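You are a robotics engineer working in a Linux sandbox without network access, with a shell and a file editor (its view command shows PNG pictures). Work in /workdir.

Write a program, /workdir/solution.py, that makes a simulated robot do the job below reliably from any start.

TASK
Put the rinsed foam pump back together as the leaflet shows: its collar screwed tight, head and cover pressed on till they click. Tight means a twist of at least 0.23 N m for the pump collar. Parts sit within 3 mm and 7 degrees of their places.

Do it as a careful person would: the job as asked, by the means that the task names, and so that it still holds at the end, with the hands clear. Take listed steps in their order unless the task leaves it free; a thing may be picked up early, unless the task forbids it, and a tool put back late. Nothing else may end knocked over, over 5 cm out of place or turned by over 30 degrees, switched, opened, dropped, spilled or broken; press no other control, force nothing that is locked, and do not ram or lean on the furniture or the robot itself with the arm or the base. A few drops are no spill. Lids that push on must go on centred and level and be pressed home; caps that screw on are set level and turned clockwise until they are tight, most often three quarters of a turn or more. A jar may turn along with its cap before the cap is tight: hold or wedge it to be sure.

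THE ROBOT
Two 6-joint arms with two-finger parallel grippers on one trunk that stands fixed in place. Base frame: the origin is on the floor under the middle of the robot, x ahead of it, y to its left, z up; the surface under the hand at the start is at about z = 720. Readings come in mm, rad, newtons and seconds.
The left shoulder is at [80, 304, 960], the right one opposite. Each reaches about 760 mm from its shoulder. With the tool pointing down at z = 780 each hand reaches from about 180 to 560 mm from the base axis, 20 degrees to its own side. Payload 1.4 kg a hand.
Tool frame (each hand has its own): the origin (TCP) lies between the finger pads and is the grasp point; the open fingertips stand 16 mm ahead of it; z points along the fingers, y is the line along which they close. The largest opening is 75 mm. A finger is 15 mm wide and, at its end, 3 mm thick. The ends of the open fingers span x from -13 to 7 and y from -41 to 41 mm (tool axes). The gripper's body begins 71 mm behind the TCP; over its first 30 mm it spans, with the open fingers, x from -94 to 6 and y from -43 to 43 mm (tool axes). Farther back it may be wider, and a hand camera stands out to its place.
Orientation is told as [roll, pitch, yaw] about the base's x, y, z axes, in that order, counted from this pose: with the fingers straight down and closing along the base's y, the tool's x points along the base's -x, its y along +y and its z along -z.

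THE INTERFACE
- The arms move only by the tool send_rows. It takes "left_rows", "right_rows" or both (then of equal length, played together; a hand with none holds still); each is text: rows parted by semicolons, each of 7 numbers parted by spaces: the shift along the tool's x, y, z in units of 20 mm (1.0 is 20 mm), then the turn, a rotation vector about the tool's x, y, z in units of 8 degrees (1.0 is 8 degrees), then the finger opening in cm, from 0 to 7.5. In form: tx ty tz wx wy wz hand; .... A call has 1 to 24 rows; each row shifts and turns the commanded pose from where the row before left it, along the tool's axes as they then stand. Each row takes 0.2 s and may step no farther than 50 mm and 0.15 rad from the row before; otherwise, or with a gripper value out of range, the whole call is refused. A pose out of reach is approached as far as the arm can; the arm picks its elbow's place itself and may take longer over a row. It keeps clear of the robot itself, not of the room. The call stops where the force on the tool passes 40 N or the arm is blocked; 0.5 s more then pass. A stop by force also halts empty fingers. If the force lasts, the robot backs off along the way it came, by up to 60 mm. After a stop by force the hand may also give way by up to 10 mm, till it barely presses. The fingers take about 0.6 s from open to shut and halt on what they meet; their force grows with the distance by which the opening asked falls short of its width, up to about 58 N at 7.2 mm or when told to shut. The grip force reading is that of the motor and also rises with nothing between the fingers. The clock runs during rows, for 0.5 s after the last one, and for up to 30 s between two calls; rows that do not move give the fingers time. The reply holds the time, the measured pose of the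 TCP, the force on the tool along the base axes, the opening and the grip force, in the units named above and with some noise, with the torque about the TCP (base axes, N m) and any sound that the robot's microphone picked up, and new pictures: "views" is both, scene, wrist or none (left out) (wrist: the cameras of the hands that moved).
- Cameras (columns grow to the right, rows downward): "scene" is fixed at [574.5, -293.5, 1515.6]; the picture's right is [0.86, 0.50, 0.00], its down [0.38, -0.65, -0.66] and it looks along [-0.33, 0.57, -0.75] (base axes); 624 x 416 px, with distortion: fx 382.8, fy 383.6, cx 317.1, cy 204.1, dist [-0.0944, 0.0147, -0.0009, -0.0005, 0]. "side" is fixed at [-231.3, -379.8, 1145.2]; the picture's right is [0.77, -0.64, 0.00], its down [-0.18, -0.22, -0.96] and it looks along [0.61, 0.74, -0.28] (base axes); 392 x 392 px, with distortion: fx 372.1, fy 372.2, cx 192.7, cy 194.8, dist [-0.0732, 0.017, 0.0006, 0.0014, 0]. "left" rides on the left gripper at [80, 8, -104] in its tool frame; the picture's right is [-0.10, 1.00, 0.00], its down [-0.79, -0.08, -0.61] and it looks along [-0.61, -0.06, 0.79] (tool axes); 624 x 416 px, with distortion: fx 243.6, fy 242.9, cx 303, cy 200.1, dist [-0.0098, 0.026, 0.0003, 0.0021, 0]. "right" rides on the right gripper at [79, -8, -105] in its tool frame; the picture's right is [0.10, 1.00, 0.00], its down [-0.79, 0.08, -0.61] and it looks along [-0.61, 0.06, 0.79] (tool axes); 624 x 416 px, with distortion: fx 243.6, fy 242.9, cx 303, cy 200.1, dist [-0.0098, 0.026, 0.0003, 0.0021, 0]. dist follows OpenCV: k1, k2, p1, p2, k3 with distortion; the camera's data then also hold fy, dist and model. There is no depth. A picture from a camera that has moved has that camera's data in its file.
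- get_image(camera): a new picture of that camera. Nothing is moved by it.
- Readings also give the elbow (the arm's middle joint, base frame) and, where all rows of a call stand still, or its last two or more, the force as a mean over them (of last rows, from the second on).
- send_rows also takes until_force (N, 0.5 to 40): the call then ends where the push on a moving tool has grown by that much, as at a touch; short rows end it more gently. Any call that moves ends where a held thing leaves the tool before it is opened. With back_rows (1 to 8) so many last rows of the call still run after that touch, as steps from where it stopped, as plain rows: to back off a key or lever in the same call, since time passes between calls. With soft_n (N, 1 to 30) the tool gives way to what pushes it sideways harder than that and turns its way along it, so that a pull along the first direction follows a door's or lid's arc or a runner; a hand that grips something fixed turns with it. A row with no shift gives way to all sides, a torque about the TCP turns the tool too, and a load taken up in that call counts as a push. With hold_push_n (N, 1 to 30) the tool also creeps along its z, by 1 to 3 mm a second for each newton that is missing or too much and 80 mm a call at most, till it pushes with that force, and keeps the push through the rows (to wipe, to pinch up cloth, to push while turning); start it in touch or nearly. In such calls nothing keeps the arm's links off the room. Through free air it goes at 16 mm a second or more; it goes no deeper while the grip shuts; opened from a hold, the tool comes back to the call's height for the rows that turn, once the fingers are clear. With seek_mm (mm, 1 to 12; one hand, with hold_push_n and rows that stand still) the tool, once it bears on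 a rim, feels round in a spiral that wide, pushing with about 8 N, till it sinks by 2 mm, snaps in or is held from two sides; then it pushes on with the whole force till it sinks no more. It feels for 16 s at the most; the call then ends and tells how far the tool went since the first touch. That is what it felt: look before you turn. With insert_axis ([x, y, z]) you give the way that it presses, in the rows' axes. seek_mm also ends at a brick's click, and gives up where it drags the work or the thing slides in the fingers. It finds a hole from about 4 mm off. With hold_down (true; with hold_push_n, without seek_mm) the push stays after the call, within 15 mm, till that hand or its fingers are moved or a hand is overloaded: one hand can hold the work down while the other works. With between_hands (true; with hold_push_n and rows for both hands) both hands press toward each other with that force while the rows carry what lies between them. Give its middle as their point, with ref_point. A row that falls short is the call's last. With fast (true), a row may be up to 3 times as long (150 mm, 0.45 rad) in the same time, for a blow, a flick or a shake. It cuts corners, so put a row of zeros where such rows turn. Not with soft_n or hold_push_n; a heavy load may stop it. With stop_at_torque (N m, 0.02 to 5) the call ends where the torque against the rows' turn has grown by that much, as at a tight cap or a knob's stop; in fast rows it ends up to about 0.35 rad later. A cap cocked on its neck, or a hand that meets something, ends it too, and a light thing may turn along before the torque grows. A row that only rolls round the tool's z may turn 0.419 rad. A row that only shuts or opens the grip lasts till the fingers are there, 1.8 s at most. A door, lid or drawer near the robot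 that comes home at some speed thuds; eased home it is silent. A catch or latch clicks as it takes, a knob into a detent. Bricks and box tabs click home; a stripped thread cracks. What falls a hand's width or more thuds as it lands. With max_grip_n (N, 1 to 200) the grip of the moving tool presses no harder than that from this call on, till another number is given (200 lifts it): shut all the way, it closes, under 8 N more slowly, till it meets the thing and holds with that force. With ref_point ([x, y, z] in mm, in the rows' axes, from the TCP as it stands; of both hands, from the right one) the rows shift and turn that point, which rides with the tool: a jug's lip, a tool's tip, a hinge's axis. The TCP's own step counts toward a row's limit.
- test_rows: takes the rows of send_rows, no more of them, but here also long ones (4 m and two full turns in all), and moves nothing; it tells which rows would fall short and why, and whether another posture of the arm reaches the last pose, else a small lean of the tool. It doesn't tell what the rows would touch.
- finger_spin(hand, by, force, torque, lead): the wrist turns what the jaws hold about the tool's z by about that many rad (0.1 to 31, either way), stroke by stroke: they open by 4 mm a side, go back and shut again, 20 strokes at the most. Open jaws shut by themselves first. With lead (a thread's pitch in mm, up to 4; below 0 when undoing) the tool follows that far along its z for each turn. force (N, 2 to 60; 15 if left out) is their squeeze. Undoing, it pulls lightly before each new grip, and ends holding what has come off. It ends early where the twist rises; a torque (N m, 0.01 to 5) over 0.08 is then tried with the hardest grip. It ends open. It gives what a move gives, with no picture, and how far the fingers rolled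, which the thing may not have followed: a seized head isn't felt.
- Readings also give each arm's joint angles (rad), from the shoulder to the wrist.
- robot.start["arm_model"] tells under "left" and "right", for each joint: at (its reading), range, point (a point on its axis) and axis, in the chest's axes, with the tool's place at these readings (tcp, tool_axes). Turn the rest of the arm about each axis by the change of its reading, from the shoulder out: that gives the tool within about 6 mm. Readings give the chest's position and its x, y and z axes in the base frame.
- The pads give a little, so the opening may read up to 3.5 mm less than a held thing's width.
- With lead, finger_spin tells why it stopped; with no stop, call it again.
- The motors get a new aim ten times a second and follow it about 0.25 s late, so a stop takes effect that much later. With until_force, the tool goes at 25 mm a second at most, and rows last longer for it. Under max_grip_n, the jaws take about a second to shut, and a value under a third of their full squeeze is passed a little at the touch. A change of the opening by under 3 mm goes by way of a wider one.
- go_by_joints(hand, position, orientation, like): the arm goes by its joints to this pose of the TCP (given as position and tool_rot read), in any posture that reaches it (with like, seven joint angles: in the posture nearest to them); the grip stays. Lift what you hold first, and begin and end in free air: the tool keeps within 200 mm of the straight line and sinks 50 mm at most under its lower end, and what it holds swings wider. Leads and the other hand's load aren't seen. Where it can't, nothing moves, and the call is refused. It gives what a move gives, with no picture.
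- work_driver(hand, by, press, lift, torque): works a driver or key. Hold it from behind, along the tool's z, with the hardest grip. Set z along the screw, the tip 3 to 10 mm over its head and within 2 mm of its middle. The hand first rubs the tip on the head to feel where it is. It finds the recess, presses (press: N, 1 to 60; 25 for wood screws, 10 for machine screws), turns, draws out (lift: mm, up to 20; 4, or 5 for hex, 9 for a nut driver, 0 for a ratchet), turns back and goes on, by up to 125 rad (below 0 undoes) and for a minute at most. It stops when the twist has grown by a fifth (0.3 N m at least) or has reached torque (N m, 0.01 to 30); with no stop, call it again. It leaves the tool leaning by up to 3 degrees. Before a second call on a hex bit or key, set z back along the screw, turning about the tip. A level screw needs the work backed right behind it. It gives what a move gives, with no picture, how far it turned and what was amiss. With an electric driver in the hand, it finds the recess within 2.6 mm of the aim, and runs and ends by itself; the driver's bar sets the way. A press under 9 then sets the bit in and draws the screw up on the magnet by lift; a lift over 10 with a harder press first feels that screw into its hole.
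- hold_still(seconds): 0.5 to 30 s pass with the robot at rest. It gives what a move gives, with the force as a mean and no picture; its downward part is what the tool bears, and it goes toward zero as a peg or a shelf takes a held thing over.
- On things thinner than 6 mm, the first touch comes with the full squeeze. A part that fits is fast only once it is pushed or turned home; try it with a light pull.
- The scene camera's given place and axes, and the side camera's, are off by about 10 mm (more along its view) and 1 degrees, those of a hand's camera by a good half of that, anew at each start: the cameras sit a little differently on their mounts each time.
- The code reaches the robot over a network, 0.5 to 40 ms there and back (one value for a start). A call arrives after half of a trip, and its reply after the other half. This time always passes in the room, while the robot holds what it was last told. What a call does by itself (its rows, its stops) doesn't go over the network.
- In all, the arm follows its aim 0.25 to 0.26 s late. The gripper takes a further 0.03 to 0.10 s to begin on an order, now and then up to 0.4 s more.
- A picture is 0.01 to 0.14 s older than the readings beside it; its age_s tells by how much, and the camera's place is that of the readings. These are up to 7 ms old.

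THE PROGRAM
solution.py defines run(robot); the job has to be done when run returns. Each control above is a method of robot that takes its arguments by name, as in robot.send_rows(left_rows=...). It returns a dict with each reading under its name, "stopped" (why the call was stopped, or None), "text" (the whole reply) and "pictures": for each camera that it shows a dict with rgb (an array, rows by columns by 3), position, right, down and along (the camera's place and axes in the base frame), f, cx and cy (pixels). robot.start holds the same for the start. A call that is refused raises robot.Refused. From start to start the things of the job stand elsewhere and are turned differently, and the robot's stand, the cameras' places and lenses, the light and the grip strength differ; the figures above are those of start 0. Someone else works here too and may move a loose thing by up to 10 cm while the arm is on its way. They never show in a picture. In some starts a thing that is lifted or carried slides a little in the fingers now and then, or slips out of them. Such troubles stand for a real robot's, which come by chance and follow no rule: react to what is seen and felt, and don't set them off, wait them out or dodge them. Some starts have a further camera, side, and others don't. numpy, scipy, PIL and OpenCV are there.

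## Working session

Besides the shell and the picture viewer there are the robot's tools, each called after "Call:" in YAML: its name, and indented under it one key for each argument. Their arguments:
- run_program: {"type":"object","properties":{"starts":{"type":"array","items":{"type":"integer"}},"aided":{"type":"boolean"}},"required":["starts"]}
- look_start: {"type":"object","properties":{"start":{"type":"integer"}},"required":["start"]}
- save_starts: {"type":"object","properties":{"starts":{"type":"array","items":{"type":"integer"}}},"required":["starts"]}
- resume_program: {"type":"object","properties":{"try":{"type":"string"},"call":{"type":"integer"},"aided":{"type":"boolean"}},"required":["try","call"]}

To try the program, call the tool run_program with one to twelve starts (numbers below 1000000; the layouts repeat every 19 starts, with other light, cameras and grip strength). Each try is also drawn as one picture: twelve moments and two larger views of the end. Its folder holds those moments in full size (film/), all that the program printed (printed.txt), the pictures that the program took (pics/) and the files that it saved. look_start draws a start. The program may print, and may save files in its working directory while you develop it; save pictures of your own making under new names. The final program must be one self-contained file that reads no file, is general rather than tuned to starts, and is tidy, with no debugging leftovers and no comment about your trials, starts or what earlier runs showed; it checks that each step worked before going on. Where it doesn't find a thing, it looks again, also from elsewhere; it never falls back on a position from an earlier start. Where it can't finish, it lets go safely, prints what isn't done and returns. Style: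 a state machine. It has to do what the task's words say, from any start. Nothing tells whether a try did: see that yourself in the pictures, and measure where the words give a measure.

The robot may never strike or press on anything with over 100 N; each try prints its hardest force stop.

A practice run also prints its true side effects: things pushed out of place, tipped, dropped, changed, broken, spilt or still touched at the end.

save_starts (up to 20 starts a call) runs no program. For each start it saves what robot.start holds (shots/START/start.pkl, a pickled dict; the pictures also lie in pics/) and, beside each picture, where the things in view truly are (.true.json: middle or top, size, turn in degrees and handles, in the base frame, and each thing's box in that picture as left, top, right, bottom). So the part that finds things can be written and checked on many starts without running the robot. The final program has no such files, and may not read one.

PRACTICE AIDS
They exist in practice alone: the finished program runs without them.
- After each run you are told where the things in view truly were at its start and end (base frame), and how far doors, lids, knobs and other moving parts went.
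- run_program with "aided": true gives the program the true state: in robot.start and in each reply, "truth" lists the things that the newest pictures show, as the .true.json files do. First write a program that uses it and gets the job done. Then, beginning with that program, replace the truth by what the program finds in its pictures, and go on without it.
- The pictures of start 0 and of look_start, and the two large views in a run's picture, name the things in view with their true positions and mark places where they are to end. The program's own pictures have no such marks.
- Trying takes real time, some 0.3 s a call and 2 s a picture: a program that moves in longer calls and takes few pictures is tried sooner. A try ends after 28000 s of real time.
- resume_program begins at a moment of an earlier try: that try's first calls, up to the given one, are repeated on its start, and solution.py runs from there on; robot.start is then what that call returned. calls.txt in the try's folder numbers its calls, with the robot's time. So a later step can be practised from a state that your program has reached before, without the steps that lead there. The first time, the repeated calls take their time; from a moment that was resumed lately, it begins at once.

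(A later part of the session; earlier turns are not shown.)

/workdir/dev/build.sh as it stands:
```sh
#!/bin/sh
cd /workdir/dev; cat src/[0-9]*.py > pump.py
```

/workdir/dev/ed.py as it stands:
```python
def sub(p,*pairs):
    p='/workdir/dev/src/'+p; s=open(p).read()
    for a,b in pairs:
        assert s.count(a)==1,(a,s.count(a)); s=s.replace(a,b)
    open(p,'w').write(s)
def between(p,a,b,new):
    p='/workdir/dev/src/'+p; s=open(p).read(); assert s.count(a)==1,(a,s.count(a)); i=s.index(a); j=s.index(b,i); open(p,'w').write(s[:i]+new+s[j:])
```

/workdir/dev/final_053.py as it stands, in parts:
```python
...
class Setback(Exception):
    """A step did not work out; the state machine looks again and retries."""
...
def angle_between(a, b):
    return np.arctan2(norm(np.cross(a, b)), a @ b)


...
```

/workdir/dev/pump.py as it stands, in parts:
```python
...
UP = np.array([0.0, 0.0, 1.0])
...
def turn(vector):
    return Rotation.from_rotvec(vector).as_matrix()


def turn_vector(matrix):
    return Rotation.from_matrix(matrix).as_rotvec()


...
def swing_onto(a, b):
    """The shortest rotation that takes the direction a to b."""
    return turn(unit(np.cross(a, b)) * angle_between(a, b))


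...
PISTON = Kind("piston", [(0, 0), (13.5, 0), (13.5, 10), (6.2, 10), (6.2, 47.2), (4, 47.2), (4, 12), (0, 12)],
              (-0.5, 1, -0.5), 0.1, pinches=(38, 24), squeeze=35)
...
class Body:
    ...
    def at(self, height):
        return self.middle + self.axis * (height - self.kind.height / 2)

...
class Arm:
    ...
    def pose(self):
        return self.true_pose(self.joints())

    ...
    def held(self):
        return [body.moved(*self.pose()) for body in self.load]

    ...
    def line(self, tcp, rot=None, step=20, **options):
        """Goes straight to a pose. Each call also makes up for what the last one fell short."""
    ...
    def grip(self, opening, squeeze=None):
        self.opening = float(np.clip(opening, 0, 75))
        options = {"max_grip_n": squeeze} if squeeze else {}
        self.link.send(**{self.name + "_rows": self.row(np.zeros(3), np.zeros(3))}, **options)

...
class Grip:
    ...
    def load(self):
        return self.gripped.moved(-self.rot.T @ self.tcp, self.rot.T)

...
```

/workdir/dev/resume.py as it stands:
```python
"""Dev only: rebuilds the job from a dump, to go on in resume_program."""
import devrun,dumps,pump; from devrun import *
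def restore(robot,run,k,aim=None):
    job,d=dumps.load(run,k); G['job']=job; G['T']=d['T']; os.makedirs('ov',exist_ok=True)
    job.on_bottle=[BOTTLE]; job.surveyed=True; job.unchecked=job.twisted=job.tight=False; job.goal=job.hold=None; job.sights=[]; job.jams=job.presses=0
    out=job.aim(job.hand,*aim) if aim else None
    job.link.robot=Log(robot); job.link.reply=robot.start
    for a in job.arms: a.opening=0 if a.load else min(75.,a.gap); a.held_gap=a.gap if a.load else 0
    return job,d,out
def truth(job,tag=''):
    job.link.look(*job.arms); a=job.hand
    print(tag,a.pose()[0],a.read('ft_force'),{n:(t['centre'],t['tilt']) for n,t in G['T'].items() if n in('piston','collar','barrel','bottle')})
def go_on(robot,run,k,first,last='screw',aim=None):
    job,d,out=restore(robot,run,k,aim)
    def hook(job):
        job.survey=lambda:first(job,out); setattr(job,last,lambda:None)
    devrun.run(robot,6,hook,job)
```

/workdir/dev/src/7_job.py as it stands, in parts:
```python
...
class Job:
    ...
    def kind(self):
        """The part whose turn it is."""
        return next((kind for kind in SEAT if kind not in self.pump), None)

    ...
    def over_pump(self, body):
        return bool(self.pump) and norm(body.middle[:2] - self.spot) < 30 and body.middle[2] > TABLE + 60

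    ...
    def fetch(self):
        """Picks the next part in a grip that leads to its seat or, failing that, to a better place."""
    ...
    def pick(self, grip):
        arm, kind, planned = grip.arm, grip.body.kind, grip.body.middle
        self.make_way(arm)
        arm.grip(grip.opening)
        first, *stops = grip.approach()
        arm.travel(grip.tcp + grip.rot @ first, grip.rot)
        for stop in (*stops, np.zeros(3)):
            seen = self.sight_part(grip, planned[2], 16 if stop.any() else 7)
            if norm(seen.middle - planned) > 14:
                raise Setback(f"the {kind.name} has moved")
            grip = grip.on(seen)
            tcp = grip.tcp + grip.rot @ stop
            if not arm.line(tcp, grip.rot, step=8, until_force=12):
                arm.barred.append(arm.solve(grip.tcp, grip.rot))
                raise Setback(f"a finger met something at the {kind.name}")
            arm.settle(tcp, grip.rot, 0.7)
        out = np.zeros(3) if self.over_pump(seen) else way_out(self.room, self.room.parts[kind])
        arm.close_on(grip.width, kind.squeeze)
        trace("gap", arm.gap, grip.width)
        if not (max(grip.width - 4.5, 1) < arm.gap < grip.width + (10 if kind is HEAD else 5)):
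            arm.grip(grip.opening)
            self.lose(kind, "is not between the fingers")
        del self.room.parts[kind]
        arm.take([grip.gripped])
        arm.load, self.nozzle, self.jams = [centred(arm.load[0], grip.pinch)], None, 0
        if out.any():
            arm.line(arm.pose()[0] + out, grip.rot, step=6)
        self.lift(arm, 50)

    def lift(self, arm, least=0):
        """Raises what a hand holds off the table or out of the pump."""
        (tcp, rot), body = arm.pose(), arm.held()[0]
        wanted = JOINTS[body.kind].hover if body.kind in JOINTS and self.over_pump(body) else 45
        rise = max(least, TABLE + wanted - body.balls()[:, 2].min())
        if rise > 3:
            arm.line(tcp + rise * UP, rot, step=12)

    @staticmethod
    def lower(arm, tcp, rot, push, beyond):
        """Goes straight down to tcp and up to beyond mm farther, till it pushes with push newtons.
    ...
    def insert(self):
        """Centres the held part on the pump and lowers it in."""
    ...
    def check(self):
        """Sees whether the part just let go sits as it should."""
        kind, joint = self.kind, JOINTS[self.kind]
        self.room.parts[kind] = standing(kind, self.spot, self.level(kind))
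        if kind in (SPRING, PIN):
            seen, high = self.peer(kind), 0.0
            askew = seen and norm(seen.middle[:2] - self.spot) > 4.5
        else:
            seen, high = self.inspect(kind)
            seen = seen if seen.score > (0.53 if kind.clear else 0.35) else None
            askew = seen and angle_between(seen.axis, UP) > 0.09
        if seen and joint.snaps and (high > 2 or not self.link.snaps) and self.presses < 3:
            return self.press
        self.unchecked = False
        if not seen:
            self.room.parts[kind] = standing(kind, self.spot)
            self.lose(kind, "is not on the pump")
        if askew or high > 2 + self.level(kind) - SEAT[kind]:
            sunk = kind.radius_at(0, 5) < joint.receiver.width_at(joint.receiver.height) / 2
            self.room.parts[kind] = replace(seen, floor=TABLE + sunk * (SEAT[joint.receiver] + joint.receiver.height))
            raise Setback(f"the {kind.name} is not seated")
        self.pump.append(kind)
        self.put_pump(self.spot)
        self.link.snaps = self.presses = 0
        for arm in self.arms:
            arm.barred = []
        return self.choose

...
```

Call:
resume_program:
  try: "055_start219"
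  call: 592
  aided: true

```text
start 219: the program ran to its end; ended at 1324 s after 121 calls; force stops 0; side effects: pump barrel on the floor; pump spring on the floor; pump pin on the floor; pump piston on the floor; picture: runs/063_start219/film.png
truly, at the start (base frame, mm): pump bottle middle [584.0, -51.0, 779.0], turned 134.0 degrees; pump barrel middle [464.0, 211.0, 732.0], turned 149.0 degrees; pump spring middle [254.0, 305.0, 727.0], turned 94.0 degrees; valve pin middle [340.0, 318.0, 748.0], turned -90.0 degrees; pump piston middle [405.0, 460.0, 743.0], turned 52.0 degrees; foam mesh middle [421.0, 224.0, 730.0], turned 170.0 degrees; pump collar middle [322.0, 138.0, 735.0], turned 121.0 degrees; pump head middle [503.0, 11.0, 734.0], turned -92.0 degrees; pump cover middle [401.0, 85.0, 747.0], turned -93.0 degrees; filter housing middle [355.0, -145.0, 785.0], turned -90.0 degrees; parts holder middle [385.0, 318.0, 762.0], turned -90.0 degrees; filter housing middle [443.0, -145.0, 785.0], turned -90.0 degrees; drip grid middle [277.0, -200.0, 733.0], turned -90.0 degrees; sediment cartridge middle [355.0, -240.0, 777.0], turned -90.0 degrees; filter housing middle [531.0, -145.0, 785.0], turned -90.0 degrees; carbon cartridge middle [443.0, -240.0, 777.0], turned -90.0 degrees
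truly, at the end (base frame, mm): pump bottle middle [304.0, 99.0, 748.0], turned -17.0 degrees; pump barrel middle [127.0, 283.0, 12.0], turned -176.0 degrees; pump piston middle [133.0, 223.0, 30.0], turned 2.0 degrees; foam mesh middle [377.0, 257.0, 726.0], turned 72.0 degrees; pump collar middle [323.0, 194.0, 735.0], turned 172.0 degrees; pump head middle [503.0, 11.0, 734.0], turned -92.0 degrees; pump cover middle [401.0, 85.0, 747.0], turned -93.0 degrees; sediment cartridge middle [355.0, -240.0, 777.0], turned -90.0 degrees; seal ring middle [295.0, -352.0, 734.0], turned -90.0 degrees; filter housing middle [355.0, -145.0, 785.0], turned -90.0 degrees; seal ring middle [295.0, -440.0, 734.0], turned -90.0 degrees; parts holder middle [385.0, 318.0, 762.0], turned -90.0 degrees; drip grid middle [277.0, -200.0, 733.0], turned -90.0 degrees; carbon cartridge middle [443.0, -240.0, 777.0], turned -90.0 degrees; seal rest middle [295.0, -440.0, 726.0], turned -90.0 degrees; filter housing middle [443.0, -145.0, 785.0], turned -90.0 degrees
setback: there is no room for the left arm where it should go
setback: the piston did not stay as it was put
setback: the piston is nowhere to be seen
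Not done: the piston is not fitted; the collar is not fitted; the mesh is not fitted; the 
END calls 121 pics 27 real 507 cpu 35 setbacks 6 MB 286
```

```bash
cd /workdir; cut -c1-220 runs/063_start219/log.txt
```

```text
CHECK piston call0 real0 sim1079
  002_cmp_piston m1.3/0.4/1.3/0.5 CHECK 10.4 tilt30.3 bot0.79 bar0.92 pis0.84 T 6.9 tilt28
setback: the piston is not seated
RECOVER piston call2 real7 sim1082
FETCH piston call4 real9 sim1086
  grip l pinch38 play22 aside0 skew0.0 lean0.30 m1.7 
  003_pick_piston l d[ 2.3  0.5 -0.2] s0.66 tilt30 T[-2.6 -3.   0. ] 28
  004_pick_piston l d[ 0.2 -1.  -0.3] s0.20 tilt30 T[-2.4 -3.9 -0.3] 28
  gap 11.7 12.4
INSERT piston call21 real33 sim1109
  005_cmp_piston m0.8/0.5/0.7/0.2 foot151.3 d[-0.4 -3.2] tilt2.1 lift-6.4 bot0.44 bar0.32 pis0.36 T foot150 d[-14. -22.] tilt3
  006_cmp_piston m0.7/0.5/0.6/0.3 foot150.5 d[-0.1  0.1] tilt1.7 lift-1.2 bot0.32 bar0.37 pis0.45 T foot139 d[-16. -23.] tilt5
    steer 0.7/24.5/11
  caught
   [33] stopped in row 3 (left hand): the force on the tool changed by as much as was asked; the commanded pose now lies on the row's line, as far along as the tool got
setback: the piston met something
RECOVER piston call33 real98 sim1132
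INSERT piston call33 real98 sim1132
setback: there is no room for the left arm where it should go
RECOVER piston call33 real99 sim1132
SET_ASIDE piston call33 real99 sim1132
PUT_DOWN piston call33 real99 sim1132
   [40] heard: thud
   [41] heard: thud
    steer 7.3/31.8/4
  007_seen_piston l d[-6.5 -0.7  0. ] s-0.00 tilt0 T[ 109.5 -113.7  713.6] 53
setback: the piston did not stay as it was put
RECOVER piston call43 real151 sim1151
  008 hunt piston at [250. 100.] None T [133. 223.  30.]
  009 hunt piston at [250. 180.] None T [133. 223.  30.]
  010 hunt piston at [330. 160.] None T [133. 223.  30.]
  011 hunt piston at [210. 220.] None T [133. 223.  30.]
  012 hunt piston at [210.  80.] None T [133. 223.  30.]
  013 hunt piston at [270. -40.] None T [133. 223.  30.]
  014 hunt piston at [370. 220.] None T [133. 223.  30.]
  015 hunt piston at [270. -80.] None T [133. 223.  30.]
  016 hunt piston at [430.  80.] None T [133. 223.  30.]
  017 hunt piston at [430. 480.] None T [133. 223.  30.]
  018 hunt piston at [210.  20.] None T [133. 223.  30.]
  019 hunt piston at [210. 480.] None T [133. 223.  30.]
  align 1.53 [-0.6 -5.9  0.7]
  020 hunt piston at [490. 320.] None T [133. 223.  30.]
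  021 hunt piston at [330. 220.] None T [133. 223.  30.]
  022 hunt piston at [ 170. -100.] None T [133. 223.  30.]
  023 hunt piston at [610.  20.] None T [133. 223.  30.]
setback: the piston is nowhere to be seen
GIVE_UP piston call119 real498 sim1318
Not done: the piston is not fitted; the collar is not fitted; the mesh is not fitted; the head is not fitted; the cover is not fitted; the collar is not tight
END calls 121 pics 27 real 507 cpu 35 setbacks 6 MB 286
```

```bash
cd /workdir/dev; python3 ov.py 063_start219 4 5; cat > e1.py <<'E'
from ed import *
sub('7_job.py',
('''            arm.line(arm.pose()[0] + out, grip.rot, step=6)
        self.lift(arm, 50)
''','''            arm.line(arm.pose()[0] + out, grip.rot, step=6)
        if kind is PISTON and self.over_pump(seen):
            self.straighten(arm)
        self.lift(arm, 50)

    @staticmethod
    def straighten(arm):
        """Turns the held piston upright about its disc, so that it is not wedged in the barrel."""
        pivot = arm.held()[0].at(5) + 2 * UP
        for share in (0.3, 0.5, 1.0, 1.0):
            rot = turn(share * turn_vector(swing_onto(arm.held()[0].axis, UP))) @ arm.pose()[1]
            arm.line(pivot - rot @ arm.load[0].at(5), rot, step=5)
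'''))
E
python3 e1.py; sh build.sh; cat > ../solution.py <<'E'
import sys; sys.path.insert(0,'/workdir/dev')
from resume import *
def first(job,out):
    lift=job.lift
    def lift2(*a): truth(job,'before'); lift(*a); truth(job,'after')
    job.lift=lift2; fetch=job.fetch; job.fetch=lambda:fetch() if job.kind is PISTON else None; job.give_up=lambda:None; pump.MOST_SETBACKS=2
    return job.check
def run(robot): go_on(robot,'055_start219',91,first)
E
```

```text
(no output)
```

View /tmp/m.png

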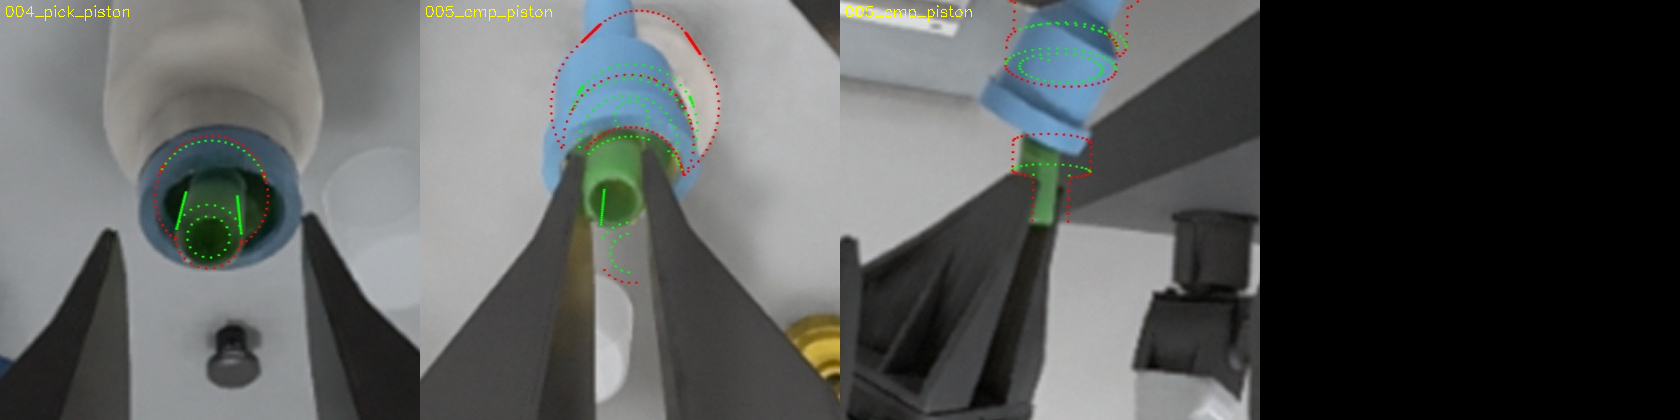

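Call:
resume_program:
  try: "055_start219"
  call: 592
  aided: true

```text
start 219: the program ran to its end; ended at 1125 s after 31 calls; force stops 0; side effects: pump piston is still touched; picture: runs/064_start219/film.png
truly, at the start (base frame, mm): pump bottle middle [584.0, -51.0, 779.0], turned 134.0 degrees; pump barrel middle [464.0, 211.0, 732.0], turned 149.0 degrees; pump spring middle [254.0, 305.0, 727.0], turned 94.0 degrees; valve pin middle [340.0, 318.0, 748.0], turned -90.0 degrees; pump piston middle [405.0, 460.0, 743.0], turned 52.0 degrees; foam mesh middle [421.0, 224.0, 730.0], turned 170.0 degrees; pump collar middle [322.0, 138.0, 735.0], turned 121.0 degrees; pump head middle [503.0, 11.0, 734.0], turned -92.0 degrees; pump cover middle [401.0, 85.0, 747.0], turned -93.0 degrees; filter housing middle [355.0, -145.0, 785.0], turned -90.0 degrees; parts holder middle [385.0, 318.0, 762.0], turned -90.0 degrees; filter housing middle [443.0, -145.0, 785.0], turned -90.0 degrees; drip grid middle [277.0, -200.0, 733.0], turned -90.0 degrees; sediment cartridge middle [355.0, -240.0, 777.0], turned -90.0 degrees; filter housing middle [531.0, -145.0, 785.0], turned -90.0 degrees; carbon cartridge middle [443.0, -240.0, 777.0], turned -90.0 degrees
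truly, at the end (base frame, mm): pump bottle middle [256.0, 12.0, 783.0], turned 104.0 degrees; pump barrel middle [275.0, 5.0, 831.0], turned -75.0 degrees; pump piston middle [284.0, 12.0, 893.0], turned 111.0 degrees; foam mesh middle [377.0, 257.0, 726.0], turned 72.0 degrees; pump collar middle [323.0, 194.0, 735.0], turned 172.0 degrees; pump head middle [503.0, 11.0, 734.0], turned -92.0 degrees; pump cover middle [401.0, 85.0, 747.0], turned -93.0 degrees; filter housing middle [355.0, -145.0, 785.0], turned -90.0 degrees; filter housing middle [443.0, -145.0, 785.0], turned -90.0 degrees; sediment cartridge middle [355.0, -240.0, 777.0], turned -90.0 degrees; drip grid middle [277.0, -200.0, 733.0], turned -90.0 degrees; carbon cartridge middle [443.0, -240.0, 777.0], turned -90.0 degrees; filter housing middle [531.0, -145.0, 785.0], turned -90.0 degrees; ceramic cartridge middle [531.0, -240.0, 777.0], turned -90.0 degrees; seal ring middle [295.0, -352.0, 734.0], turned -90.0 degrees; parts holder middle [385.0, 318.0, 762.0], turned -90.0 degrees
setback: the piston is not seated
setback: the piston is not seen in the fingers
END calls 31 pics 12 real 90 cpu 5 setbacks 2 MB 238
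```

```bash
cd /workdir; cut -c1-260 runs/064_start219/log.txt; grep -h "cmp_piston.*CHECK" runs/0[45]*/log.txt | awk '{print $4,$5,$(NF-1),$NF}' | grep -v "tilt0" | sort | uniq | head -20; grep -l "LET FALL askew-piston" runs/*/log.txt
```

```text
CHECK piston call0 real0 sim1079
  002_cmp_piston m1.3/0.4/1.3/0.7 CHECK 8.1 tilt25.4 bot0.79 bar0.90 pis0.78 T 6.9 tilt28
setback: the piston is not seated
RECOVER piston call2 real7 sim1082
FETCH piston call4 real10 sim1085
  grip l pinch38 play22 aside0 skew0.0 lean0.15 m1.7 
  003_pick_piston l d[ 2.3 -1.2 -0.9] s0.64 tilt25 T[-3.9 -2.2 -1.9] 28
  004_pick_piston l d[-0.9 -1.5  1.2] s0.23 tilt26 T[-4.8 -3.7 -0.7] 28
  gap 11.8 12.4
before [287.6   8.9 880.9] [1.3 1.3 3. ] {'bottle': ([289.0, 11.0, 783.0], 9), 'barrel': ([286.0, 11.0, 796.0], 17), 'piston': ([295.0, 13.0, 858.0], 12), 'collar': ([323.0, 194.0, 735.0], 0)}
after [278.8  13.4 919.3] [ 0.3 -0.3 -0.2] {'bottle': ([253.0, 17.0, 782.0], 8), 'barrel': ([269.0, 19.0, 835.0], 21), 'piston': ([282.0, 19.0, 896.0], 9), 'collar': ([323.0, 194.0, 735.0], 0)}
INSERT piston call27 real63 sim1116
  007_cmp_piston m0.8/0.1/0.6/0.2 foot147.6 d[4.7 3.2] tilt1.2 lift3.9 bot0.30 bar0.38 pis0.14 T foot149 d[-9. -7.] tilt10
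setback: the piston is not seen in the fingers
END calls 31 pics 12 real 90 cpu 5 setbacks 2 MB 238
-0.0 tilt1.2 0.9 tilt1
10.5 tilt30.3 6.9 tilt28
19.1 tilt53.7 9.9 tilt60
19.3 tilt19.9 18.9 tilt21
8.4 tilt28.8 6.9 tilt28
8.9 tilt27.7 6.9 tilt28
9.0 tilt27.5 6.9 tilt28
9.1 tilt27.6 6.9 tilt28
9.2 tilt27.7 6.9 tilt28
9.5 tilt28.5 6.9 tilt28
runs/046_start76/log.txt
runs/046_start78/log.txt
```

```bash
cd /workdir/dev; cat > e1.py <<'E'
from ed import *
between('7_job.py','''    @staticmethod
    def straighten(arm):''','    def lift(self, arm, least=0):','')
sub('7_job.py',
('''        if kind is PISTON and self.over_pump(seen):
            self.straighten(arm)
''',''),
('''            raise Setback(f"the {kind.name} is not seated")
''','''            if kind is PISTON and high < 14 and angle_between(seen.axis, UP) > 0.3:
                print("The piston is wedged deep in the barrel; pulling it would tear the pump apart.")
                return self.give_up
            raise Setback(f"the {kind.name} is not seated")
'''))
E
python3 e1.py; sh build.sh; python3 final.py; python3 lint.py; diff final_053.py ../solution.py; cp ../solution.py final_065.py; rm -rf src_v12; cp -r src src_v12
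```

```text
2534 lines
2074c2074
<         """The part that a hand is about to take, found anew, or placed by the cage that hides it."""
---
>         """The part that a hand is about to take, found anew unless the cage or the pump hides it."""
2080,2081c2080,2083
<             body = locate(view, body, reach)
<             if body.score < (0.38 if kind.pale else 0.25):
---
>             seen = locate(view, body, reach)
>             if seen.score >= (0.38 if kind.pale else 0.25):
>                 body = self.room.parts[kind] = seen
>             elif not self.over_pump(body):
2083d2084
<             self.room.parts[kind] = body
2200,2202c2201,2206
<     def aim(self, arm, reach):
<         """Measures the held part against the pump. Gives the point of the table under the receiving
<         mouth, and the tool axes that hold the part upright."""
---
>     def aim(self, arm, reach, least=0.0):
>         """Measures the held part against the pump, where a loose receiver has to score least or more.
> 
>         Gives the point of the table under the receiving mouth, the tool axes that hold the part
>         upright, and the receiver's score.
>         """
2209c2213
<         if receiver.score < 0.2 and receiver.kind is self.pump[-1] and len(self.pump) > 1 and reach > 6:
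---
>         if receiver.score < least and receiver.kind is self.pump[-1] and len(self.pump) > 1:
2214c2218,2219
<         return receiver.at(top) - (SEAT[receiver.kind] + top) * UP, swing_onto(held.axis, UP) @ arm.pose()[1]
---
>         origin = receiver.at(top) - (SEAT[receiver.kind] + top) * UP
>         return origin, swing_onto(held.axis, UP) @ arm.pose()[1], receiver.score
2241a2247,2255
>     @staticmethod
>     def withdraw(arm, origin, gate):
>         """Edges a caught part back over its gate, keeping it centred so that it drags nothing along."""
>         for _ in range(12):
>             miss = origin + (gate.level + gate.tip) * UP - arm.held()[0].at(gate.tip)
>             if miss[2] < -5:
>                 break
>             arm.nudge(np.r_[0.8 * miss[:2], 2.5])
> 
2265c2279
<         origin, rot = self.aim(arm, 13)
---
>         origin, rot, score = self.aim(arm, 13, 0.3)
2268c2282
<             origin, rot = self.aim(arm, 6)
---
>             origin, rot, score = self.aim(arm, 6)
2272c2286
<                 origin, rot = self.aim(arm, 4)
---
>                 origin, rot, score = self.aim(arm, 4, (score - 0.4) * (attempt > 0))
2279a2294
>                 self.withdraw(arm, origin, gate)
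2306a2322,2324
>             if kind is PISTON and high < 14 and angle_between(seen.axis, UP) > 0.3:
>                 print("The piston is wedged deep in the barrel; pulling it would tear the pump apart.")
>                 return self.give_up
```

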